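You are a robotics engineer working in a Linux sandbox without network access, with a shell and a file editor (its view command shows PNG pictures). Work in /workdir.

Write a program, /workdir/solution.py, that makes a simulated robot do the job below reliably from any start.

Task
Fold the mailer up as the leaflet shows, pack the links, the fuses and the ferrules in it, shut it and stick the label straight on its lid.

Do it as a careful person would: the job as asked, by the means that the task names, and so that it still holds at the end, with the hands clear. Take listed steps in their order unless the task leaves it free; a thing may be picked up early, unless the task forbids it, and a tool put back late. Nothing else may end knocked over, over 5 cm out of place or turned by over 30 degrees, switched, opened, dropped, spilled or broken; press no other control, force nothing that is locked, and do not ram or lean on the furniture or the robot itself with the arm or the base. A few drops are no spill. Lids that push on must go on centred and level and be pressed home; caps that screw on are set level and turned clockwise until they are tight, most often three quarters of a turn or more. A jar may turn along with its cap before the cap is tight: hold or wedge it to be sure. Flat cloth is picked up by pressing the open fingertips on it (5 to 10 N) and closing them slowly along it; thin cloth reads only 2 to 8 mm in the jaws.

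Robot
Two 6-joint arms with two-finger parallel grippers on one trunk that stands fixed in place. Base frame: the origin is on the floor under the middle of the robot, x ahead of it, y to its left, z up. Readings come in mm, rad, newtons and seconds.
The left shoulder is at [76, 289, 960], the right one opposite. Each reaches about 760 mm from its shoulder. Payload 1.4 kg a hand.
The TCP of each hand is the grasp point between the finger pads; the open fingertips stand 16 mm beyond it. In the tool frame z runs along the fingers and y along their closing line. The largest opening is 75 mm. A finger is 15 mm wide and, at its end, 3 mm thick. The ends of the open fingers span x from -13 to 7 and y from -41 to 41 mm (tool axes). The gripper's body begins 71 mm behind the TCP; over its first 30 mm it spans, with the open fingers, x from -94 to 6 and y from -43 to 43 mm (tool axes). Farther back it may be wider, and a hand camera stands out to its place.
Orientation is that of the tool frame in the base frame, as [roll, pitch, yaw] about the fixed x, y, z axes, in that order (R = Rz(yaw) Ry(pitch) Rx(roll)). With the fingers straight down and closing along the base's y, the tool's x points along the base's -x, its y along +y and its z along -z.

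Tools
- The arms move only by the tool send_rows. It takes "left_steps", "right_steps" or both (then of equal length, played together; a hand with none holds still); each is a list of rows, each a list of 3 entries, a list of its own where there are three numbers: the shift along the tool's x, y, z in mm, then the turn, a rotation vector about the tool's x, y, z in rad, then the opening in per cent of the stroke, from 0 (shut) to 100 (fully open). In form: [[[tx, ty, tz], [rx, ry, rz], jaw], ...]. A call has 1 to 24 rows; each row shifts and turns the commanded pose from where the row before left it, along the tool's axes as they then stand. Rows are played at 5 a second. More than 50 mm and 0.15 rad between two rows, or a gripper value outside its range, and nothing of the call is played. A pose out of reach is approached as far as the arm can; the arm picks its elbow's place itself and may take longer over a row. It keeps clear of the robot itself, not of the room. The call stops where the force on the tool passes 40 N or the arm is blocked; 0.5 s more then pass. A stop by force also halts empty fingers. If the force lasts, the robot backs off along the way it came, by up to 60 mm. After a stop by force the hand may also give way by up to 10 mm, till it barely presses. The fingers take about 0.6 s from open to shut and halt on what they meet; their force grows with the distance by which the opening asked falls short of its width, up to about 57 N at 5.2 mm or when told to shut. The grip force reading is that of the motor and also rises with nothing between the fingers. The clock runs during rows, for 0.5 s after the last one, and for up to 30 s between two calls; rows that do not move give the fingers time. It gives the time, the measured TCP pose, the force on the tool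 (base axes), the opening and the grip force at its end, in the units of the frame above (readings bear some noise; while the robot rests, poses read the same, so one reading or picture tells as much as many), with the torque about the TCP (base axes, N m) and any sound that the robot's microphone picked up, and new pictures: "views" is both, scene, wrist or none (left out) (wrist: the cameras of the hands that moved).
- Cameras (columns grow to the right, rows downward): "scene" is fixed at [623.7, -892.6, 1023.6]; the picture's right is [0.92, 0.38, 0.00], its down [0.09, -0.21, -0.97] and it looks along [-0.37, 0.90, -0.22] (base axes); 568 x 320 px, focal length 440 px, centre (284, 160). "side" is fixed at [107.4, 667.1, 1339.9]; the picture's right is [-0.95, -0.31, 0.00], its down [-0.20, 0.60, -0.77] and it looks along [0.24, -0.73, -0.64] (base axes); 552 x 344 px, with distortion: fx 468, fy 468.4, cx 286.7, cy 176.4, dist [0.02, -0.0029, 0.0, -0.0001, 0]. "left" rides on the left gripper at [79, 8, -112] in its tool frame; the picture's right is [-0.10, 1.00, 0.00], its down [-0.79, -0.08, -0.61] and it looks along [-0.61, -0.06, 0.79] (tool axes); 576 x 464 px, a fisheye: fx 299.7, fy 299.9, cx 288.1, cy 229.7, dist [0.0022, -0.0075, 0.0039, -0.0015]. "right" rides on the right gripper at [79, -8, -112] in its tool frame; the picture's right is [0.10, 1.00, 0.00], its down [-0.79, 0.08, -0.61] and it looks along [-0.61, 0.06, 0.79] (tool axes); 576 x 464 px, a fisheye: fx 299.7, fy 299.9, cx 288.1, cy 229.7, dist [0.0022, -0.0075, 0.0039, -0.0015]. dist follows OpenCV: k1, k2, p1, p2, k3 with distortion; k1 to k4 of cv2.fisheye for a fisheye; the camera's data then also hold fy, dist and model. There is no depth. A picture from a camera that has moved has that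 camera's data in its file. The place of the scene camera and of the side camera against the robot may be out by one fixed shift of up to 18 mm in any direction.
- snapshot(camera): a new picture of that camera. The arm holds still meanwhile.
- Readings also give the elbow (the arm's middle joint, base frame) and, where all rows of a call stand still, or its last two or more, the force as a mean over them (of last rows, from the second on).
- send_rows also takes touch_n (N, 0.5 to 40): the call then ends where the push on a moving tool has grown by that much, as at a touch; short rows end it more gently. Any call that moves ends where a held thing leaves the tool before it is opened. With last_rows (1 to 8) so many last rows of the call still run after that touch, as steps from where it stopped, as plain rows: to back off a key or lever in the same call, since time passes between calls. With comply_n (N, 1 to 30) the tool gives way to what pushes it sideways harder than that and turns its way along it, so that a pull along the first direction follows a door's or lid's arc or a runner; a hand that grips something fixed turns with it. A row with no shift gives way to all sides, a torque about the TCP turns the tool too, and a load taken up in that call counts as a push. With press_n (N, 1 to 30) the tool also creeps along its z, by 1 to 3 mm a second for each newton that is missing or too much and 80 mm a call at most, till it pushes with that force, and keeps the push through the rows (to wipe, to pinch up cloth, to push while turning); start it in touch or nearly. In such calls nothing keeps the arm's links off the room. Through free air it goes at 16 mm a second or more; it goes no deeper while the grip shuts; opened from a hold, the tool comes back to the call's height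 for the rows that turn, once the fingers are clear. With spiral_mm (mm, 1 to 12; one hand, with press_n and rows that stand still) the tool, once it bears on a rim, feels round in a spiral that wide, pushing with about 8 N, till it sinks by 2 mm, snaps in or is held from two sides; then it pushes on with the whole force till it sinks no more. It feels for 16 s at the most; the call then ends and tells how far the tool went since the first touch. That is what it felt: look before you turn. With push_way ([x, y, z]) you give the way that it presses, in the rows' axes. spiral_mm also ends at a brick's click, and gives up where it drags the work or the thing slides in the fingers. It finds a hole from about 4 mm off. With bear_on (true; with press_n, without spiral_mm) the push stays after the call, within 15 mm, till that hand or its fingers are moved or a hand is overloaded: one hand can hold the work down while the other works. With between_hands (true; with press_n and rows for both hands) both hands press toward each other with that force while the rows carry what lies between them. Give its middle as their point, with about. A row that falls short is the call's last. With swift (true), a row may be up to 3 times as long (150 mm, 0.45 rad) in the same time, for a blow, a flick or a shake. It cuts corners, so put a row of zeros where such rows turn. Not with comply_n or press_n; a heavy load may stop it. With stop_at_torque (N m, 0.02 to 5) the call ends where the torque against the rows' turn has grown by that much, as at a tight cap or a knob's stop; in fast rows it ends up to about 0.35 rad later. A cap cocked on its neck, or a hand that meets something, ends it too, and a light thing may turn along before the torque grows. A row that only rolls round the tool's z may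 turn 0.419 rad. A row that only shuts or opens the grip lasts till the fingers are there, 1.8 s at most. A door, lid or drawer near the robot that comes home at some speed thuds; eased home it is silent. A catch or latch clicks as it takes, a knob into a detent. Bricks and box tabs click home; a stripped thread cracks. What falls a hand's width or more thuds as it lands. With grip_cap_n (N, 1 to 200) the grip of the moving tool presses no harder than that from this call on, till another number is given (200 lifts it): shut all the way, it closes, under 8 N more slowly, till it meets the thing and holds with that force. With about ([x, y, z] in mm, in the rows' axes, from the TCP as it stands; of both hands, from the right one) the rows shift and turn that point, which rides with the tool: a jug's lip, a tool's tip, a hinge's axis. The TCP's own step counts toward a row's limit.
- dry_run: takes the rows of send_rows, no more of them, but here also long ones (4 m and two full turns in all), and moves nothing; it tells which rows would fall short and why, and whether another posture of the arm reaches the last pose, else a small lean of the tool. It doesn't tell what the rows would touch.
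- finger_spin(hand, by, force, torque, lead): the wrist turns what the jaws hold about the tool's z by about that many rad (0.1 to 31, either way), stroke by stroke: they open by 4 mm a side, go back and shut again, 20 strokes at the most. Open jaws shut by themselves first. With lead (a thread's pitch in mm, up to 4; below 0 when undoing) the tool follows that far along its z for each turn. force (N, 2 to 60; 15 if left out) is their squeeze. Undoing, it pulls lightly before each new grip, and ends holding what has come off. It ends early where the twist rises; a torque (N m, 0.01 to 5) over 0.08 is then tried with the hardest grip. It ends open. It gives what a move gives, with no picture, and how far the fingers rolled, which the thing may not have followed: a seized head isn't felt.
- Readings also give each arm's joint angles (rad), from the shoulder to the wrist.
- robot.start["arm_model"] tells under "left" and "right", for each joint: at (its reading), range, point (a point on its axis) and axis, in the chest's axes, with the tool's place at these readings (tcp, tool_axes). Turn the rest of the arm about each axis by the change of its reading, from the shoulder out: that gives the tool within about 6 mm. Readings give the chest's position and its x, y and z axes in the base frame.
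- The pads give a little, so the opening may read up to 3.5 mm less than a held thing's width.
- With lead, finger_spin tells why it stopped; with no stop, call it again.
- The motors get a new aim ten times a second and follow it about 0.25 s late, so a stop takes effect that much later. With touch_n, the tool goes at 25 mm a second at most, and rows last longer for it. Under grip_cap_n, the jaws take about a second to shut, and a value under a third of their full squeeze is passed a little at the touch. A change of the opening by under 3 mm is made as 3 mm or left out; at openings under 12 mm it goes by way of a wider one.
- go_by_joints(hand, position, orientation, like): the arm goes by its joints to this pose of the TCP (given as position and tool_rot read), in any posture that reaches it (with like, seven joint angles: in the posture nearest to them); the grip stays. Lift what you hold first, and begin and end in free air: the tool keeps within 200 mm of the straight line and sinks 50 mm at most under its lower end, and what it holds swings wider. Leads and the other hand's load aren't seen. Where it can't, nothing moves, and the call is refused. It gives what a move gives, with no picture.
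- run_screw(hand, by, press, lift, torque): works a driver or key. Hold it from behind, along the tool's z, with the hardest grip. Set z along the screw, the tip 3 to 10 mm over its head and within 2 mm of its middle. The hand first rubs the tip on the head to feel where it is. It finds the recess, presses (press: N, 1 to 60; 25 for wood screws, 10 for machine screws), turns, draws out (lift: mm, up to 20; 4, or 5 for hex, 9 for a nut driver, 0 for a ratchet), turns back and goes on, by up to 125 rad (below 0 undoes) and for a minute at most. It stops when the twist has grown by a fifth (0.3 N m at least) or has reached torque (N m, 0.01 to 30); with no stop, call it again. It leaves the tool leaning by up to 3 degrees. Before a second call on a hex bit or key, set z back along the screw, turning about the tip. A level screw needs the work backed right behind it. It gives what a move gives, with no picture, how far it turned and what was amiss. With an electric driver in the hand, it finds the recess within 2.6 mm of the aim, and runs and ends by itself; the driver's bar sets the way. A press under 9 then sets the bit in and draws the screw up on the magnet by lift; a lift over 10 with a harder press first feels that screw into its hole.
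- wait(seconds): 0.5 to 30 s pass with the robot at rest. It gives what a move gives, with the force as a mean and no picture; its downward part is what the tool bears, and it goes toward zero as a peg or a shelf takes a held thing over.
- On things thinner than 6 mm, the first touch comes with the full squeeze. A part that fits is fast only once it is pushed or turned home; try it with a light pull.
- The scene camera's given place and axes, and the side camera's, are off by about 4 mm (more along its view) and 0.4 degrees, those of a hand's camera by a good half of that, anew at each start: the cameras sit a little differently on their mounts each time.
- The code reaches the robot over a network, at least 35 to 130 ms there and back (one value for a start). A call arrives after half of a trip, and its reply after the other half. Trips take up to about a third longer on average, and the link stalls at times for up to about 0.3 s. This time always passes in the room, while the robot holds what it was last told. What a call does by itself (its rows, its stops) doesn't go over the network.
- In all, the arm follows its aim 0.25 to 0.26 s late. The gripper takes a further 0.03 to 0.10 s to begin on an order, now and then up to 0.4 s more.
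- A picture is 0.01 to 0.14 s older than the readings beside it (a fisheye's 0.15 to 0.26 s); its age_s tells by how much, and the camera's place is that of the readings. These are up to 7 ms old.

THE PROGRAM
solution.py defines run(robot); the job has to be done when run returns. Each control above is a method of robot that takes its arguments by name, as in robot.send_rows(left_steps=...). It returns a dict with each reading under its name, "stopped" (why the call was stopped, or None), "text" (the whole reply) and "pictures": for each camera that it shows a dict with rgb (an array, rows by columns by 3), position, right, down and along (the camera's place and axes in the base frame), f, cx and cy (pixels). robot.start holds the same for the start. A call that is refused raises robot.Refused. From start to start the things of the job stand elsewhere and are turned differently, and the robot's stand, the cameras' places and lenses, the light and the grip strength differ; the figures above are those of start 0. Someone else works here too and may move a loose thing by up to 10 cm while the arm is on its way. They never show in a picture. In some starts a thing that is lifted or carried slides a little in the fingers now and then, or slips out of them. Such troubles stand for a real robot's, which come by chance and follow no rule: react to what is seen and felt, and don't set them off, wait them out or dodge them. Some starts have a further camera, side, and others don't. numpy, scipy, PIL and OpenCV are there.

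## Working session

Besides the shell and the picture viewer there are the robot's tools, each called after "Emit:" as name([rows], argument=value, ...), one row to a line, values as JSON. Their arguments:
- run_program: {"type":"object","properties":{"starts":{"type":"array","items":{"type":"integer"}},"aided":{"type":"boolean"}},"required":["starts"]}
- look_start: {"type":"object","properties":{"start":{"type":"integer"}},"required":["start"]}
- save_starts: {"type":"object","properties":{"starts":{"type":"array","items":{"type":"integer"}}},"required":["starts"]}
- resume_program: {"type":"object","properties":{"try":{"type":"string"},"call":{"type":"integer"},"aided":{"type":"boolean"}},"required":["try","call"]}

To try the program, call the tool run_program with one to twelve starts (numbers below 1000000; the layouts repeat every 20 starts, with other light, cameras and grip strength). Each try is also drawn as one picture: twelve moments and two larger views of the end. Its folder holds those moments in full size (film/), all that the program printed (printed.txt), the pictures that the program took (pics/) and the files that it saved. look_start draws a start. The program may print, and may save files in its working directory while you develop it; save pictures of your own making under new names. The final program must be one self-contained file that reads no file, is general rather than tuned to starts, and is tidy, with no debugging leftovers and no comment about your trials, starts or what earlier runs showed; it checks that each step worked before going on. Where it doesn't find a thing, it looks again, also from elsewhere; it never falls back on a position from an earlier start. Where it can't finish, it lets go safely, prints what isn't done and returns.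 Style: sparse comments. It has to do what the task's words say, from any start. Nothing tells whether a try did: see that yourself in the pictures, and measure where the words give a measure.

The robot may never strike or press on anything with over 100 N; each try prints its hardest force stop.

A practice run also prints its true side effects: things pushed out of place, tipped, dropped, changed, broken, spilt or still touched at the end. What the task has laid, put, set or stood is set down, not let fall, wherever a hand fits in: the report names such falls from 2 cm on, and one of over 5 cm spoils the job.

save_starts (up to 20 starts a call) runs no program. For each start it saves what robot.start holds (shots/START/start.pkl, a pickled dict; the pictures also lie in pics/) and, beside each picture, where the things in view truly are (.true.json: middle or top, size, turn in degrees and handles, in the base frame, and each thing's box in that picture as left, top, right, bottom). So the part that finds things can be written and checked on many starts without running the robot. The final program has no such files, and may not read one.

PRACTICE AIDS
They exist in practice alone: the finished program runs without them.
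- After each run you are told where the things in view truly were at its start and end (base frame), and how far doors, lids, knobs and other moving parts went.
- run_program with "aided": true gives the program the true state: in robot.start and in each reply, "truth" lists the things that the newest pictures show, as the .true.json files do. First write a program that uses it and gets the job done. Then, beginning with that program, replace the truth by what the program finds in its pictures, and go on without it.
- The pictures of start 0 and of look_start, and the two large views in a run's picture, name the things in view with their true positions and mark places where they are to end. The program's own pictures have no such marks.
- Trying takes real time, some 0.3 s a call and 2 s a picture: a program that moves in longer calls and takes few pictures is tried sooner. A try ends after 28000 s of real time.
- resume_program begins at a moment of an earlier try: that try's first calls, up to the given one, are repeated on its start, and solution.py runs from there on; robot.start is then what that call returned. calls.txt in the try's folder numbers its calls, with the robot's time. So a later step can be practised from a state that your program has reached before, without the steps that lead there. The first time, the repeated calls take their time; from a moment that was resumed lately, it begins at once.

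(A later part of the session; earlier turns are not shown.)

```bash
cd /workdir && ls && wc -l src/* && cat b.py && cat lg.sh
```

```text
ang.py
b.py
build.py
calib1.pkl
calib1.py
calib2.py
calib3.py
clr.py
coll.py
coll2.py
d.py
dry.py
e1.py
e2.py
ed.py
f.sh
fing.py
fitcap.py
flatfit.py
geo.py
layouts.py
lg.sh
log.txt
lr.sh
mont.py
old
pics
r
rep.py
runs
scan.py
see.py
shots
solution.py
src
st
start0
steps.py
steps_keep.py
steps_old.py
steps_v2.py
steps_v3.py
t.py
tab.py
v
w
x_cal.py
x_calib.py
x_card.py
x_dev.py
x_rig.py
  149 src/a_math.py
  169 src/b_motion.py
  119 src/c_card.py
  437 src/d_sight.py
  375 src/e_fold.py
  188 src/f_pack.py
  226 src/g_run.py
 1663 total
import sys, pickle, glob, os
# b.py "code" [run call]
src=''.join(open(f).read() for f in sorted(glob.glob('src/[a-g]_*.py'))).replace('\ndef run(robot)','\ndef final(robot)')+open('x_dev.py').read()
st=pickle.load(open(glob.glob(f'runs/{sys.argv[2]}*/states.pkl')[0],'rb'))[int(sys.argv[3])] if len(sys.argv)>2 else None
code=src+f'\nSTATE={st!r}\ndef run(robot):\n    g=job=begin(robot); L,R=g.hands.values()\n    try:\n        '+sys.argv[1].replace('\n','\n        ')+'\n        log(g.n,"END",g.clock)\n    except Trouble as e: log(g.n,"TROUBLE",str(e)[:150])\n    except Exception:\n        import traceback; log(traceback.format_exc()[-700:])\n    finally: g.dump()\n'
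compile(code,'s','exec'); open('solution.py','w').write(code)
# lg.sh [n runs] [pattern]
for d in $(ls -d runs/* | tail -${1:-1}); do echo "== ${d#runs/}"; grep -E "${2:-.}" $d/log.txt | tr -s ' ' | cut -c1-${3:-190}; done
```

```bash
cd /workdir && cat src/a_math.py src/b_motion.py src/c_card.py
```

```text
import math
import re
from typing import NamedTuple

import cv2
import numpy as np
from numpy.linalg import norm
from scipy.linalg import block_diag
from scipy.ndimage import map_coordinates
from scipy.spatial.transform import Rotation

HANDS = LEFT, RIGHT = 'left', 'right'
OTHER = {LEFT: RIGHT, RIGHT: LEFT}
UP = np.array([0.0, 0.0, 1.0])
TIP = 16.0


# ---------------------------------------------------------------- geometry

def sind(a):
    return math.sin(math.radians(a))


def cosd(a):
    return math.cos(math.radians(a))


def tand(a):
    return math.tan(math.radians(a))


def atand(t):
    return math.degrees(math.atan(t))


def unit(v):
    v = np.asarray(v, float)
    return v / norm(v)


def rot(v):
    return cv2.Rodrigues(np.asarray(v, float))[0]


def rotvec(R):
    return Rotation.from_matrix(R).as_rotvec()


def pose(p=(0, 0, 0), R=None):
    T = np.eye(4)
    T[:3, 3] = p
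    if R is not None:
        T[:3, :3] = R
    return T


def inv(T):
    return pose(-T[:3, :3].T @ T[:3, 3], T[:3, :3].T)


def apply(T, P):
    return np.asarray(P, float) @ T[:3, :3].T + T[:3, 3]


def screw(point, axis, angle):
    R = rot(np.asarray(axis, float) * angle)
    return pose(point - R @ point, R)


def twist(x):
    return pose(x[:3], rot(x[3:6]))


def gap(A, B):
    return np.r_[B[:3, 3] - A[:3, 3], rotvec(B[:3, :3] @ A[:3, :3].T)]


def blend(A, B, s):
    d = gap(A, B) * s
    return pose(A[:3, 3] + d[:3], rot(d[3:]) @ A[:3, :3])


def axes(z, x):
    z = unit(z)
    x = unit(x - z * np.dot(x, z))
    return np.c_[x, np.cross(z, x), z]


def flat(x, y, z, yaw):
    return pose((x, y, z), rot(UP * yaw))


def yaw_of(T):
    return math.atan2(T[1, 0], T[0, 0])


def wrap(a):
    return (a + math.pi) % (2 * math.pi) - math.pi


# -------------------------------------------------------------- kinematics

SIDE = {'left': 1, 'right': -1}
JOINT_AT = np.array([[60, 0, 919.1], [80, 0, 960], [80, 0, 1224], [325, 0, 1284], [399, 0, 1323.5], [434.3, 0, 1284]])
JOINT_ZERO = np.array([0, 0, math.pi / 2, 0, math.pi / 2, 0])
JOINT_LOW = np.array([-2.583, -1.535, 0.035, -1.535, 0.035, -2.059])
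JOINT_HIGH = np.array([3.019, 2.059, 3.054, 1.535, 3.106, 2.059])
TOOL_ZERO = pose((565.3, 0, 1240), axes((1, 0, 0), (0, 0, -1)))
UPPER, FORE, FORE_TILT = 264.0, math.hypot(245, 60), math.atan2(60, 245)


def chain(hand, q):
    """The tool's pose, and each joint's point and axis, at joint angles q."""
    s = SIDE[hand]
    ways = np.array([[0, 0, -s], [0, 1, 0], [0, 1, 0], [0, 1, 0], [0, 0, s], [-s, 0, 0]], float)
    T = pose((0, 300 * s, 0))
    points, turned = [], []
    for at, way, angle in zip(JOINT_AT, ways, q - JOINT_ZERO):
        points.append(apply(T, at))
        turned.append(T[:3, :3] @ way)
        T = T @ screw(at, way, angle)
    return T @ TOOL_ZERO, np.array(points), np.array(turned)


def forward(hand, q):
    return chain(hand, q)[0]


def inverse(hand, T):
    """Elbow-up joint angles for a tool pose, and their least margin to a limit (negative: out of reach)."""
    s = SIDE[hand]
    w = apply(T, (-44, 0, -166.3)) - (60, 300 * s, 960)
    heading = math.atan2(w[1], w[0])
    R = rot(-UP * heading) @ T[:3, :3]
    z = R[:, 2]
    pitch = math.atan2(-z[2], z[0])
    pitch += 2 * math.pi * (pitch < -2)
    swing = math.asin(np.clip(z[1], -1, 1))
    x = rot(-UP * swing) @ rot((0, -pitch, 0)) @ R[:, 0]
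    roll = math.atan2(x[1], -x[2])
    r = math.hypot(w[0], w[1]) - 20 - 74 * math.cos(pitch)
    h = w[2] + 74 * math.sin(pitch)
    c = (r * r + h * h - UPPER ** 2 - FORE ** 2) / (2 * UPPER * FORE)
    bend = math.acos(np.clip(c, -1, 1))
    lean = math.atan2(r, h) - math.atan2(FORE * math.sin(bend), UPPER + FORE * math.cos(bend))
    elbow = bend + FORE_TILT
    q = np.array([-s * heading, lean, elbow, pitch - lean - elbow + math.pi / 2, math.pi / 2 + s * swing, -s * roll])
    margin = min((q - JOINT_LOW).min(), (JOINT_HIGH - q).min(), (0.97 - c) * 2)
    return q, margin


# ------------------------------------------------------------------ motion

FRICTION = np.array([3, 12, 7, 5, 7, 5.5]) * 1e-3
BACKLASH = np.array([3.5, 1.5, 2, 2, 2, 7]) * 1e-3
JOINT_MIDDLE = np.array([0.5, 0.4, 1.7, 1.0, 1.4, 0.0])
STIFFNESS = np.array([80, 80, 80, 10, 10, 10]) * 1e3
FLEX = np.array([1, 0.8, 2, 2.5, 4.5, 4.5]) * 1e-6
TO_TIP = pose((0, 0, TIP))
TO_TCP = pose((0, 0, -TIP))
NO_LOAD = np.zeros(6)


class Trouble(Exception):
    """A step did not work."""


class Way(NamedTuple):
    """Fingertip pose, opening, force and torque to exert there, and mm per row on the way to it."""
    T: np.ndarray
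    jaw: float
    load: np.ndarray = NO_LOAD
    step: float = 25

    def but(self, **changes):
        return self._replace(**changes)

    def pushing(self, force, at=(0, 0, 0)):
        return self.but(load=self.load + np.r_[force, np.cross(self.T[:3, :3] @ at, force)])

    def moved(self, shift, step=20):
        return self.but(T=pose(shift) @ self.T, load=NO_LOAD, step=step)

    def drawn_back(self, by, step=15):
        return self.moved(-by * self.T[:3, 2], step)


def read_pose(reply, hand):
    return pose(reply[hand + '_position'], Rotation.from_euler('xyz', reply[hand + '_tool_rot']).as_matrix())


def camera_pose(picture):
    return pose(picture['position'], axes(picture['along'], picture['right']))


class Arm:
    """Turns wanted fingertip poses and loads into rows for one soft arm."""

    def __init__(self, hand, reply):
        self.hand = hand
        self.error = np.zeros(18)
        self.white = None
        self.trim = np.zeros(6)
        self.drag = np.zeros(6)
        self.read(reply)
        self.command = read_pose(reply, hand)
        self.mount = inv(self.command) @ camera_pose(reply['pictures'][hand])
        self.aim = Way(self.tip(), 75.0)

    def read(self, reply):
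        self.q = inverse(self.hand, read_pose(reply, self.hand))[0]
        self.width = reply[self.hand + '_gripper_width']
        self.force = np.array(reply[self.hand + '_force'])

    def bias(self, q):
        """True less read joint angles; error holds their offsets and slopes, then the camera's misplacement."""
        return self.error[:6] + self.error[6:12] * (q - JOINT_MIDDLE)

    def slack(self):
        return BACKLASH * self.drag / FRICTION

    def torque(self, way):
        _, points, turns = chain(self.hand, self.joints(way)[0])
        return np.cross(turns, way.T[:3, 3] - points) @ way.load[:3] + turns @ way.load[3:]

    def tip(self):
        return forward(self.hand, self.q + self.bias(self.q) - self.slack()) @ TO_TIP

    def joints(self, way):
        return inverse(self.hand, way.T @ TO_TCP)

    def expand(self, ways):
        out, a = [], self.aim
        for b in ways:
            d, load = gap(a.T, b.T), b.load - a.load
            n = 1 + int(max(norm(d[:3]) / b.step, norm(d[3:]) / 0.105, abs(b.jaw - a.jaw) / 20,
                            norm(load[:3]) / 3, norm(load[3:]) / 300))
            out += [Way(blend(a.T, b.T, s), a.jaw + (b.jaw - a.jaw) * s, a.load + load * s, b.step)
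                    for s in np.arange(1, n + 1) / n]
            a = b
        return out

    def rows(self, ways):
        rows, last = [], self.joints(self.aim)[0]
        for way in ways:
            q = self.joints(way)[0]
            self.drag = np.clip(self.drag + 4 * (q - last), -FRICTION, FRICTION)
            last = q
            q = q - self.bias(q) + self.slack() + self.trim + self.drag + self.torque(way) / STIFFNESS
            E = inv(self.command) @ forward(self.hand, q)
            x = np.r_[E[:3, 3], rotvec(E[:3, :3])]
            x /= max(1, norm(x[:3]) / 49, norm(x[3:]) / 0.148)
            self.command = self.command @ twist(x)
            rows.append([x[:3].tolist(), x[3:].tolist(), float(np.clip(way.jaw / 0.75, 0, 100))])
        return rows

    def learn_sag(self):
        self.trim += 0.7 * np.clip(self.joints(self.aim)[0] - self.bias(self.q) + self.slack() - self.q, -0.06, 0.06)

    def restart(self):
        """After a stop the command is the measured pose, and the arm has sagged from it."""
        self.command = forward(self.hand, self.q + self.trim * (self.aim.load[2] > -5))
        self.aim = Way(self.tip(), self.aim.jaw)


class Rig:
    """Both arms and the newest readings."""

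    def __init__(self, robot):
        self.robot = robot
        self.arms = {hand: Arm(hand, robot.start) for hand in HANDS}
        self.heard = ''
        self.take(robot.start)

    def take(self, reply):
        for arm in self.arms.values():
            arm.read(reply)
        self.heard += ' '.join(re.findall(r'heard.*', reply.get('text', '')))
        return reply

    def aim(self, hand):
        return self.arms[hand].aim

    def wait(self, seconds):
        self.take(self.robot.wait(seconds=seconds))

    def move(self, paths, free=False, carrying=False, **options):
        """Plays each hand's ways; free tells that they end in free air."""
        plan = {hand: self.arms[hand].expand(ways) for hand, ways in paths.items()}
        count, done = max(map(len, plan.values())), 0
        plan = {hand: ways + ways[-1:] * (count - len(ways)) for hand, ways in plan.items()}
        while done < count:
            rows = {hand + '_steps': self.arms[hand].rows(ways[done:done + 24]) for hand, ways in plan.items()}
            reply = self.take(self.robot.send_rows(**rows, views='none', **options))
            why = reply['stopped'] or ''.join(re.findall(r'\w+ hand out of reach.*', reply['text'])[:1])
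            row = re.search(r'row (\d+)', why)
            done = min(count, done + (int(row.group(1)) if row else 24))
            for hand, ways in plan.items():
                self.arms[hand].aim = ways[done - 1]
            if why:
                self.after_stop(why, plan, carrying)
                done -= 'held thing' in why
                free &= done < count
        if free:
            for hand in plan:
                self.arms[hand].learn_sag()

    def after_stop(self, why, moving, carrying):
        """Work goes on after a row that fell a little short, or after springy card slipped between the jaws."""
        aims = {hand: arm.aim for hand, arm in self.arms.items()}
        for arm in self.arms.values():
            arm.restart()
        short = re.search(r'short by ([\d.]+) mm', why)
        if not (float(short.group(1)) < 25 if short else 'held thing' in why and not carrying):
            raise Trouble(why)
        for hand, aim in aims.items():
            if hand not in moving and aim.load.any():
                self.move({hand: [aim]})


# -------------------------------------------------------------- the mailer
# Its frame lies in the middle of the bottom: u toward the lid, v to the left. Lengths are mm, angles degrees.

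TABLE = 720.0
HALF_CARD = 1.4


class Panel(NamedTuple):
    parent: str
    hinge: tuple
    axis: tuple
    outline: list


def rect(u0, u1, v0, v1):
    return [(u0, v0), (u1, v0), (u1, v1), (u0, v1)]


def mailer_panels():
    ear = [(54.5, 79.9), (57, 127), (104, 127), (119, 103), (120.5, 79.9)]
    wing = [(125.5, 72), (127, 85), (131, 95), (142, 111), (155, 124), (167, 134), (194, 134), (216, 72)]
    inner = [(-48.3, 161.1), (48.3, 161.1), (45.5, 230), (-45.5, 230)]
    tuck = [(222.4, 68), (268, 66.5), (281, 61), (287, 47)]
    panels = {
        'bottom': Panel('', (0, 0), (0, 0), rect(-51.5, 51.5, -83.1, 83.1)),
        'front wall': Panel('bottom', (-51.5, 0), (0, 1), rect(-122.4, -51.5, -79.9, 79.9)),
        'back wall': Panel('bottom', (51.5, 0), (0, -1), rect(51.5, 122.4, -79.9, 79.9)),
        'lid': Panel('back wall', (122.4, 0), (0, -1), rect(122.4, 222.4, -72, 72)),
        'tuck flap': Panel('lid', (222.4, 0), (0, -1), tuck + [(u, -v) for u, v in reversed(tuck)])}
    for hand, s in SIDE.items():
        for name, parent, hinge, outline in (
                ('front ear', 'front wall', 79.9, [(-u, v) for u, v in ear]),
                ('back ear', 'back wall', 79.9, ear),
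                ('lid wing', 'lid', 72, wing),
                ('outer wall', 'bottom', 83.1, rect(-52.8, 52.8, 83.1, 154.2)),
                ('wall top', hand + ' outer wall', 154.2, rect(-48.5, 48.5, 154.2, 161.1)),
                ('inner wall', hand + ' wall top', 161.1, inner)):
            panels[f'{hand} {name}'] = Panel(parent, (0, s * hinge), (s, 0), [(u, s * v) for u, v in outline])
    return panels


PANELS = mailer_panels()


def panel_frames(angles):
    """Where each panel's flat coordinates lie in the mailer's frame."""
    frames = {'': np.eye(4)}
    for name, panel in PANELS.items():
        turn = screw(np.r_[panel.hinge, 0.0], np.r_[panel.axis, 0.0], math.radians(angles.get(name, 0)))
        frames[name] = frames[panel.parent] @ turn
    return frames


def forth(a):
    """Straight up at 0, toward the front at 90."""
    return np.array([-sind(a), 0, cosd(a)])


class Hand:
    """One arm's moves in the mailer's frame, mirrored so that v points to that arm's side."""

    def __init__(self, job, name):
        self.job, self.name = job, name
        self.arm = job.arms[name]
        self.mirror = np.array([1, SIDE[name], 1])

    @property
    def other(self):
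        return self.job.hands[OTHER[self.name]]

    @property
    def aim(self):
        return self.arm.aim

    def vector(self, p):
        return self.job.box[:3, :3] @ (self.mirror * p)

    def local(self, p=(0, 0, 0)):
        return apply(inv(self.job.box) @ self.arm.tip(), p) * self.mirror

    def place(self, way):
        return apply(inv(self.job.box), way.T[:3, 3]) * self.mirror

    def way(self, p, back=0, out=0, cam=180, jaw=0, pad=0, force=(0, 0, 0), step=25):
        """Tips at p, the hand leaning back and outward, its camera toward cam; pad 1 or -1 puts one finger at p."""
        m = self.mirror
        R = axes(-m * (-tand(back), tand(out), 1), m * (cosd(cam), sind(cam), 0))
        across = R[:, 1] * np.sign(R[:, 1] @ (m * (-1, 1, 0)))
        return Way(self.job.box @ pose(m * p - pad * jaw / 2 * across, R), jaw, np.r_[self.vector(force), 0, 0, 0], step)

    def shifted(self, way, shift, step=20):
        return way.moved(self.vector(shift), step)

    def turned(self, way, point, axis, angle):
        box, m = self.job.box, self.mirror
        turn = screw(m * np.array(point, float), m * np.array(axis) * m[1], math.radians(angle))
        return way.but(T=box @ turn @ inv(box) @ way.T)

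    def flap(self, hinge, toward, along=0, **usual):
        """Ways at angle a, radius r and height n about a crease, pushing round it and pressing toward it."""
        flat_way = np.r_[toward, 0.0]

        def at(a, r, n=0, push=0, press=0, along=along, **changes):
            radial, ahead = flat_way * cosd(a) + UP * sind(a), UP * cosd(a) - flat_way * sind(a)
            p = np.r_[hinge, 0.0] + radial * r + ahead * n + along * abs(flat_way[[1, 0, 2]])
            return self.way(p, force=ahead * push - radial * press, **{**usual, **changes})
        return at

    def move(self, *ways, **options):
        self.job.move({self.name: list(ways)}, **options)

    def reach(self, *ways, **options):
        self.move(*ways, free=True, **options)

    def approach(self, *ways, **options):
        self.reach(*ways, **options)
        self.job.look()
```

```bash
cd /workdir && cat src/d_sight.py
```

```text
# ------------------------------------------------------------------ seeing

def corners(*spans):
    return np.stack(np.meshgrid(*[np.linspace(a, b, 3) for a, b in spans]), -1).reshape(-1, 3)


def grid(xs, ys, z=0.0):
    return np.stack(np.meshgrid(np.arange(*xs), np.arange(*ys), [float(z)]), -1).reshape(-1, 3)


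def gripper_parts(width):
    """Convex parts of a gripper in its tool frame."""
    profile = ((16, 3, -5), (0, 6, -14), (-14, 9, -24), (-34, 17, -42), (-52, 25, -66), (-62, 25, -94))
    parts = [np.vstack([corners((x, 6), (s * width / 2, s * (width / 2 + y)), (z, z)) for z, y, x in profile[k:k + 4]])
             for s in (1, -1) for k in (0, 2)]
    return parts + [corners((-94, 8), (-46, 46), (-95, -58)), corners((-94, -60), (-62, 62), (-95, -70)),
                    corners((-76, -12), (-32, 32), (-210, -95)), corners((-20, 96), (-20, 20), (-130, -106))]


class View:
    """A hand camera's picture, with the joint angles it was taken at."""

    def __init__(self, arm, picture, arms):
        self.arm, self.lens = arm, picture
        self.q = inverse(arm.hand, camera_pose(picture) @ inv(arm.mount))[0] - arm.slack() - FLEX * arm.torque(arm.aim)
        self.jitter = np.zeros(6)
        self.shaky = 1 + norm(arm.aim.load[:3]) / 9 + 3 * (self.q[2] < 0.7)
        self.rgb = cv2.GaussianBlur(picture['rgb'].astype(np.float32), (0, 0), 0.7)
        self.free = self.room_before_grippers(arms)
        if arm.white is None:
            arm.white = self.table_colour()
        self.rgb /= arm.white
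        self.light = self.rgb.mean(2)
        self.tint = self.rgb[..., 0] - self.rgb[..., 2]
        self.brown = self.tint / (3 * self.light + 12)

    def joints(self):
        return self.q + self.arm.bias(self.q) + self.jitter

    def camera(self):
        return forward(self.arm.hand, self.joints()) @ self.arm.mount @ twist(self.arm.error[12:])

    def pixels(self, P):
        """Projects points that are given in the camera's frame."""
        lens = self.lens
        r = np.hypot(P[..., 0], P[..., 1]) + 1e-9
        a = np.minimum(np.arctan2(r, P[..., 2]), 1.5)
        scale = a * np.polyval(np.r_[lens['dist'][::-1], 1], a * a) / r
        return P[..., :2] * scale[..., None] * (lens['f'], lens['fy']) + (lens['cx'], lens['cy'])

    def room_before_grippers(self, arms):
        """For each pixel, how far the view is free of both grippers and of the lens's rim."""
        rows, columns = np.indices(self.rgb.shape[:2])
        radius = np.hypot(columns - self.lens['cx'], rows - self.lens['cy'])
        free = np.where(radius < 1.02 * self.lens['f'], 1e4, 0).astype(np.float32)
        for arm in arms:
            into = inv(self.camera()) @ arm.tip() @ TO_TCP
            for part in gripper_parts(arm.width)[:-1 if arm is self.arm else None]:
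                P = apply(into, part)
                P = P[P[:, 2] > 0]
                if len(P):
                    hull = cv2.convexHull(self.pixels(P).astype(np.int32))
                    free = np.minimum(free, cv2.fillConvexPoly(free.copy(), hull, float(norm(P, axis=1).min())))
        return cv2.erode(free, np.ones((9, 9), np.uint8), borderValue=0)

    def table_colour(self):
        """The table is the least brown of what lies in its plane."""
        at = self.pixels(apply(inv(self.camera()), grid((280, 620, 8), (-420, 420, 8), TABLE)))
        colours = self.rgb[tuple(at[self.at(self.free, at) > 1e3].astype(int).T[::-1])]
        colours = colours[np.argsort(colours[:, 0] / (colours[:, 2] + 1))]
        colour = np.median(colours[len(colours) // 8:len(colours) * 3 // 8], 0)
        return colour / colour.mean()

    @staticmethod
    def at(image, p):
        return map_coordinates(image, (p[..., 1], p[..., 0]), order=1)

    def cardness(self, p):
        return np.clip((self.at(self.brown, p) - 0.045) / 0.04, 0, 1)


CREASES = list(PANELS)[1:]


def carried_by(name):
    return [] if name == 'bottom' else [name] + carried_by(PANELS[name].parent)


CARRIES = np.array([[crease in carried_by(name) for crease in CREASES] for name in PANELS])


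def side_lines(outline):
    """Each side's start, its step to the next corner and its outward normal."""
    P = np.array(outline, float)
    D = np.roll(P, -1, 0) - P
    N = D[:, ::-1] * (1, -1) / norm(D, axis=1)[:, None]
    return P, D, N * np.sign(np.sum((P - P.mean(0)) * N, 1))[:, None]


def outline_samples(step=6):
    """Points round every panel: panel, the crease that they lie on (or -1), place and outward normal."""
    samples = []
    for index, (name, panel) in enumerate(PANELS.items()):
        for start, side, normal in zip(*side_lines(panel.outline)):
            count = int(norm(side) / step)
            for p in start + np.outer((np.arange(count) + 0.5) / max(count, 1), side):
                on = [k for k, crease in enumerate(CREASES) if name in (crease, PANELS[crease].parent)
                      and abs((p - PANELS[crease].hinge) @ PANELS[crease].axis[::-1]) < 0.1]
                notch_or_tab = not on and (abs(p[1]) < 15 and p[0] < 0 or abs(p[0]) < 14 and abs(p[1]) > 220)
                if not notch_or_tab:
                    samples.append((index, on[0] if on else -1, np.r_[p, 0], np.r_[normal, 0]))
    return [np.array(column) for column in zip(*samples)]


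def face_samples(step=16):
    P = grid((-116, 290, step), (-224, 230, step))
    inside = [(index, p) for index, (N, reach) in enumerate(FENCES) for p in P[(P[:, :2] @ N.T < reach - 3).all(1)]]
    return [np.array(column) for column in zip(*inside)]


FENCES = [(N, np.sum(P * N, 1)) for P, _, N in (side_lines(panel.outline) for panel in PANELS.values())]
EDGE_PANEL, EDGE_CREASE, EDGE_AT, EDGE_OUT = outline_samples()
FACE_PANEL, FACE_AT = face_samples()


def each(frames, P, point=1):
    return np.einsum('nij,nj->ni', frames[:, :3, :3], P) + point * frames[:, :3, 3]


def first_card(frames, eye, rays):
    """How far each ray goes before it meets a panel."""
    nearest = np.full(len(rays), np.inf)
    for frame, (N, reach) in zip(frames, FENCES):
        start, way = apply(inv(frame), eye), rays @ frame[:3, :3]
        far = -start[2] / (way[:, 2] + 1e-12)
        hit = (far > 0) & ((start[:2] + far[:, None] * way[:, :2]) @ N.T < reach).all(1)
        nearest[hit] = np.minimum(nearest, far)[hit]
    return nearest


def turn_about(points, ways):
    return np.hstack([np.cross(points, ways), ways])


class Edges:
    """The card's edges as one view should show them, and how each moves with every unknown."""

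    def __init__(self, view, frames, angles, only=None):
        self.view = view
        camera = view.camera()
        eye, into = camera[:3, 3], inv(camera)
        keep = np.r_[abs(angles) > 30, True][EDGE_CREASE] & (True if only is None else CARRIES[EDGE_PANEL, only])
        panel = EDGE_PANEL[keep]
        P, out, face = each(frames[panel], EDGE_AT[keep]), each(frames[panel], EDGE_OUT[keep], 0), frames[panel, :3, 2]
        along = np.cross(out, face)
        aside = np.cross(P - eye, along)
        slant = norm(aside, axis=1) / norm(P - eye, axis=1)
        aside *= (np.sign(np.sum(aside * out, 1)) / norm(aside, axis=1))[:, None]
        P = P + face * HALF_CARD * np.sign(np.sum(face * aside, 1))[:, None]
        rays = P + 2.5 * aside - eye
        far = norm(rays, axis=1)
        behind = first_card(frames, eye, rays / far[:, None])
        Q = apply(into, P)
        at = view.pixels(Q)
        seen = (behind > far - 4) & (slant > 0.3) & (view.at(view.free, at) > far)
        self.panel, self.far, self.inner, self.at = panel[seen], far[seen], np.isfinite(behind[seen]), at[seen]
        P, Q, along, aside = P[seen], Q[seen], along[seen], aside[seen]
        slopes = np.stack([view.pixels(Q + 0.1 * way) - self.at for way in camera[:3, :3]], 2) * 10
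        normal = np.einsum('nij,nj->ni', slopes, along)[:, ::-1] * (1, -1)
        pull = np.einsum('ni,nij->nj', normal, slopes)
        scale = (np.sign(np.sum(pull * aside, 1)) / norm(normal, axis=1))[:, None]
        self.normal, pull = normal * scale, pull * scale
        self.per_mm = norm(pull, axis=1)
        self.wrench = np.hstack([pull, np.cross(P, pull)])

    def match(self, spread):
        """Looks across each edge, spread pixels wide: gives where it lies and how well it shows."""
        view = self.view
        reach = int(min(2.2 * spread.max(initial=1), 36)) + 4
        steps = np.arange(-reach, reach + 1.0)
        line = self.at[:, None] + steps[:, None] * self.normal[:, None]
        light, tint, card = view.at(view.light, line), view.at(view.tint, line), view.cardness(line)
        free = view.at(view.free, line) > self.far[:, None]
        change = np.hypot(light[:, 2:] - light[:, :-2], tint[:, 2:] - tint[:, :-2]) / (light[:, 1:-1] + 10)
        before, here, after = change[:, 1:-3], change[:, 2:-2], change[:, 3:-1]
        inside = np.maximum(card[:, :-6], card[:, 2:-4])
        outside = np.where(self.inner[:, None], card[:, 6:], 1 - card[:, 6:])
        shown = np.clip((here - 0.04) / 0.1, 0, 1) * inside * outside * free[:, 3:-3] * (here >= np.maximum(before, after))
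        shown *= np.exp(-0.5 * (steps[3:-3] / spread[:, None]) ** 2)
        best = (np.arange(len(line)), (shown * (1 + np.minimum(here, 0.5))).argmax(1))
        fine = 0.5 * (before - after)[best] / np.minimum((before - 2 * here + after)[best], -1e-6)
        self.bare = 1 - card[:, :reach + 1].max(1)
        return steps[3:-3][best[1]] + np.clip(fine, -0.5, 0.5), shown[best]


class Sight:
    """Fits the mailer's place, its creases' angles and both arms' errors to pictures."""

    ARM_DOUBT = np.r_[[0.045] * 6, [0.014] * 6, [1.6] * 3, [0.003] * 3]
    ARM_DRIFT = np.r_[[0.0012] * 6, [0.0] * 12]
    JITTER = np.array([1.5, 1.5, 2, 2, 2, 4]) * 1e-3

    def __init__(self, arms):
        self.arms = list(arms)
        self.place = np.zeros(3)
        self.angles = np.zeros(len(CREASES))
        self.firm = np.zeros(len(CREASES), bool)
        self.arm_errors = np.zeros(36)
        self.arm_doubt = block_diag(*[self.first_doubt(arm.hand) for arm in self.arms])

    def first_doubt(self, hand):
        """The joints' errors go together such that the tool lies only some millimetres off."""
        T, points, turns = chain(hand, JOINT_MIDDLE)
        slopes = np.pad(np.cross(turns, T[:3, 3] - points).T, ((0, 0), (0, 12))) / [[3], [5], [3]]
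        return np.linalg.inv(np.diag(self.ARM_DOUBT ** -2) + slopes.T @ slopes)

    def box(self):
        return flat(*self.place[:2], TABLE + HALF_CARD, self.place[2])

    def put(self, box):
        self.place = np.r_[box[:2, 3], yaw_of(box)]

    def assume(self, angles, firm=False):
        for name, angle in angles.items():
            self.angles[CREASES.index(name)], self.firm[CREASES.index(name)] = angle, firm

    def frames(self):
        frames = panel_frames(dict(zip(CREASES, self.angles)))
        return self.box() @ np.array([frames[name] for name in PANELS])

    def slopes(self, edges, frames):
        """Pixels across each edge for a change of the place, the creases, the view's arm and its joints."""
        view = edges.view
        hinges = np.array([np.r_[PANELS[name].hinge, 0] for name in CREASES])
        ways = np.array([np.r_[PANELS[name].axis, 0] for name in CREASES])
        creases = turn_about(each(frames[1:], hinges), each(frames[1:], ways, 0)) * math.radians(1)
        place = np.vstack([np.eye(2, 6), turn_about(self.box()[:3, 3], UP)])
        camera = view.camera()
        mount = np.vstack([np.hstack([camera[:3, :3].T, np.zeros((3, 3))]), turn_about(camera[:3, 3], camera[:3, :3].T)])
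        joints = -edges.wrench @ turn_about(*chain(view.arm.hand, view.joints())[1:]).T
        arm = np.hstack([joints, joints * (view.q - JOINT_MIDDLE), -edges.wrench @ mount.T])
        arms = [arm * (other is view.arm) for other in self.arms]
        return np.hstack([edges.wrench @ place.T, edges.wrench @ creases.T * CARRIES[edges.panel], *arms]), joints

    def state(self, views):
        return np.hstack([self.place, self.angles] + [arm.error for arm in self.arms] + [view.jitter for view in views])

    def restore(self, views, state):
        self.place, self.angles, *rest = np.split(state.copy(), np.cumsum([3, len(CREASES), 18, 18] + [6] * len(views)))
        for arm, error in zip(self.arms, rest):
            arm.error = error
        for view, jitter in zip(views, rest[2:]):
            view.jitter = jitter

    def refine(self, views, spread, rounds=7):
        """Gauss-Newton from the present state toward the edges, which are sought in ever narrower bands."""
        doubt = block_diag(np.diag(spread ** 2), self.arm_doubt, *[np.diag((self.JITTER * view.shaky) ** 2) for view in views])
        known, mean = np.linalg.inv(doubt), self.state(views)
        mean[len(spread):] = np.r_[self.arm_errors, np.zeros(6 * len(views))]
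        for turn in range(rounds):
            frames, state = self.frames(), self.state(views)
            slopes, misses, trust, bands = [], [], [], []
            for k, view in enumerate(views):
                edges = Edges(view, frames, self.angles)
                J, joints = self.slopes(edges, frames)
                J = np.hstack([J] + [joints * (k == n) for n in range(len(views))])
                noise = np.hypot(0.5, np.where(edges.inner, 1.3, 0.5) * edges.per_mm)
                band = np.hypot(1.5 * noise, np.sqrt(np.sum(J @ doubt * J, 1)) * 1.5 * 0.6 ** turn)
                miss, shown = edges.match(band)
                slopes.append(J / noise[:, None])
                misses.append(miss / noise)
                trust.append(np.minimum(2 * shown, 1) / 6)
                bands.append(np.maximum(band / noise / 3, 1.2))
            J, miss, trust, band = map(np.concatenate, (slopes, misses, trust, bands))
            step = np.zeros(len(state))
            for _ in range(4):
                weight = trust / band ** 2 / (1 + ((miss - J @ step) / band) ** 2)
                total = known + J.T @ (J * weight[:, None])
                step = np.linalg.solve(total, J.T @ (weight * miss) + known @ (mean - state))
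            self.restore(views, state + step)
        self.doubt = np.linalg.inv(total)

    def settle(self):
        """What the last fit told about the arms is kept for the next."""
        arms = slice(3 + len(CREASES), 39 + len(CREASES))
        self.arm_errors = np.hstack([arm.error for arm in self.arms])
        self.arm_doubt = self.doubt[arms, arms] + np.diag(np.tile(self.ARM_DRIFT, 2) ** 2)

    def support(self, views, only=None, turn=0.0):
        """How well the edges show, or only those that one crease carries, give or take a turn of it."""
        frames, total, count = self.frames(), 0.0, 0
        for view in views:
            edges = Edges(view, frames, self.angles, only)
            play = abs(self.slopes(edges, frames)[0][:, 3 + only]) * turn if turn else 0
            shown = edges.match(np.hypot(np.hypot(1, 1.2 * edges.per_mm), play))[1]
            total += np.sum(shown - np.where(edges.inner, 0.25, 0.4) - edges.bare)
            count += len(shown)
        return total, count

    def swing(self, views, crease):
        """Tries a crease's whole range; tells by how much the best angle beats those far from it."""
        tried = np.arange(-42 if 'ear' in CREASES[crease] else -6, 125, 3.0)
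        scores = -0.03 * abs(tried - self.angles[crease])
        for k, self.angles[crease] in enumerate(tried):
            scores[k] += self.support(views, crease, 1.5)[0]
        self.angles[crease] = tried[scores.argmax()]
        return scores.max() - scores[abs(tried - self.angles[crease]) > 13].max()

    def track(self, views, expected, slid):
        """Follows the mailer; the creases in expected may stand anywhere, the others about as before."""
        moved = [CREASES.index(name) for name in expected]
        self.assume(expected)
        spread = np.r_[slid, slid, slid / 170, np.select([self.firm, abs(self.angles) > 4], [0.1, 3], 1)]
        if moved:
            spread[3:][moved] = 20
            self.refine(views, spread, 5)
            self.assume(expected)
            self.margins = {CREASES[crease]: self.swing(views, crease) for crease in moved}
            spread[3:][moved] = 4
        self.refine(views, spread)
        total, count = self.support(views)
        return total / (count + 20)

    def follow(self, views, expected, slid):
        """Tracks the mailer, or else seeks it all round; tells how well it fits the pictures (up to 0.5)."""
        self.assume(expected)
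        start = self.state(views)
        fit = self.track(views, expected, slid)
        if fit < 0.25:
            near = self.state(views)
            self.restore(views, start)
            self.shift(views, 112, 28)
            far = self.track(views, expected, 14)
            if far < max(fit + 0.1, 0.2):
                self.restore(views, near if fit > 0.05 else start)
                return fit
            fit = far
        self.settle()
        return fit

    def shift(self, views, far, turn):
        """Tries places all round for the one where most of the card's faces fall on brown."""
        P = apply(inv(self.box()), each(self.frames()[FACE_PANEL], FACE_AT))
        for step in (14, 5):
            shifts = grid((-far, far + 1, step), (-far, far + 1, step))[:, None]
            tried = []
            for yaw in self.place[2] + np.radians(np.arange(-turn, turn + 0.1, step / 2)):
                moved = apply(flat(*self.place[:2], TABLE + HALF_CARD, yaw), P) + shifts
                score = sum(self.brownness(view, moved).sum(1) for view in views)
                tried.append((score.max(), *(self.place[:2] + shifts[score.argmax(), 0, :2]), yaw))
            self.place, far, turn = np.array(max(tried)[1:]), 15, 7.5

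    @staticmethod
    def brownness(view, P):
        """1 where a point falls on brown, -1 where it falls on something else, 0 where it is hidden."""
        Q = apply(inv(view.camera()), P)
        at = view.pixels(Q)
        return (2 * view.cardness(at) - 1) * (view.at(view.free, at) > norm(Q, axis=-1))


CARTON = np.array([76.0, 46.0, 16.0])
CARTON_TOP = TABLE + 25
PRINTED = 27.0
COLOURS = {'links': 2, 'fuses': 0, 'ferrules': 1}
LABEL = np.array([75.0, 55.0])
FEEDER_TOP = TABLE + 75


def tone_at(view, tone, P):
    Q = apply(inv(view.camera()), P)
    at = view.pixels(Q)
    return np.where(view.at(view.free, at) > norm(Q, axis=-1), view.at(tone, at), 0.4)


def border(size):
    P = np.array([(-1, -1, 0), (1, -1, 0), (1, 1, 0), (-1, 1, 0)]) * np.r_[size, 0] / 2
    return np.vstack([np.linspace(a, b, 7, endpoint=False) for a, b in zip(P, np.roll(P, 1, 0))])


def find_patch(view, tone, size, top, thick=0):
    """The pose of the level rectangle in which the tone is high, and how clearly it shows (up to 1)."""
    inside, ring = (np.vstack([border(np.add(size, 2 * grow)) for grow in grows]) for grows in ((-2, -5, -11), (2, 6)))

    def best(places, yaws):
        tried = []
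        for yaw in yaws:
            within, around = (places[:, None] + P @ rot(UP * yaw).T for P in (inside, ring))
            outside = np.minimum(tone_at(view, tone, around), tone_at(view, tone, around - UP * thick))
            score = tone_at(view, tone, within).mean(1) - outside.mean(1)
            tried.append((score.max(), *places[score.argmax()], yaw))
        return max(tried)
    places = grid((240, 720, 7), (-600, 600, 7), top)
    places = places[tone_at(view, tone, places) > 0.7]
    if not len(places):
        return None, 0
    score, *place, yaw = best(places[::len(places) // 1500 + 1], np.radians(np.arange(-90, 90, 15)))
    for step in (3, 1.2, 0.5):
        span = (-3 * step, 3.1 * step, step)
        score, *place, yaw = best(grid(span, span) + place, yaw + np.radians(np.arange(*span)))
    return flat(*place, wrap(2 * yaw) / 2), score


def without_print(tone):
    return cv2.GaussianBlur(cv2.morphologyEx(tone.astype(np.float32), cv2.MORPH_CLOSE, np.ones((7, 7))), (0, 0), 1)


def colour_tone(view, name):
    own, others = view.rgb[..., COLOURS[name]], np.delete(view.rgb, COLOURS[name], 2).max(2)
    return without_print(np.clip(((own - others) / (own + others + 15) - (0.22 if name == 'fuses' else 0.04)) / 0.12, 0, 1))


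def find_carton(view, name, top=None):
    """A carton's top is printed in its colour but for a white strip with small print along one side."""
    patch, score = find_patch(view, colour_tone(view, name), (CARTON[0], PRINTED), top or CARTON_TOP, CARTON[2])
    if patch is None:
        return None, 0

    def strip(side):
        P = apply(patch, grid((-33, 34, 1.5), (17, 30, 1.5)) * (1, side, 1))
        dark, white = np.percentile(tone_at(view, view.rgb.min(2), P), (8, 85))
        return (2.5 * white - 1.5 * dark) * (1 - 3 * np.median(abs(tone_at(view, view.brown, P))))
    carton = patch @ pose((0, max(1, -1, key=strip) * (CARTON[1] - PRINTED) / 2, -CARTON[2] / 2))
    ground = apply(carton, border(CARTON[:2] + 9) - UP * CARTON[2] / 2)
    if top is None and np.mean(tone_at(view, view.brown, ground) > 0.07) < 0.4:
        return find_carton(view, name, TABLE + CARTON[2])
    return carton, score


def find_label(view, top=FEEDER_TOP):
    white = view.rgb.min(2)
    return find_patch(view, without_print(np.clip((white / np.percentile(white, 99.7) - 0.4) / 0.4, 0, 1)), LABEL, top)


def find_thing(view, name):
    return find_label(view) if name == 'label' else find_carton(view, name)
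```

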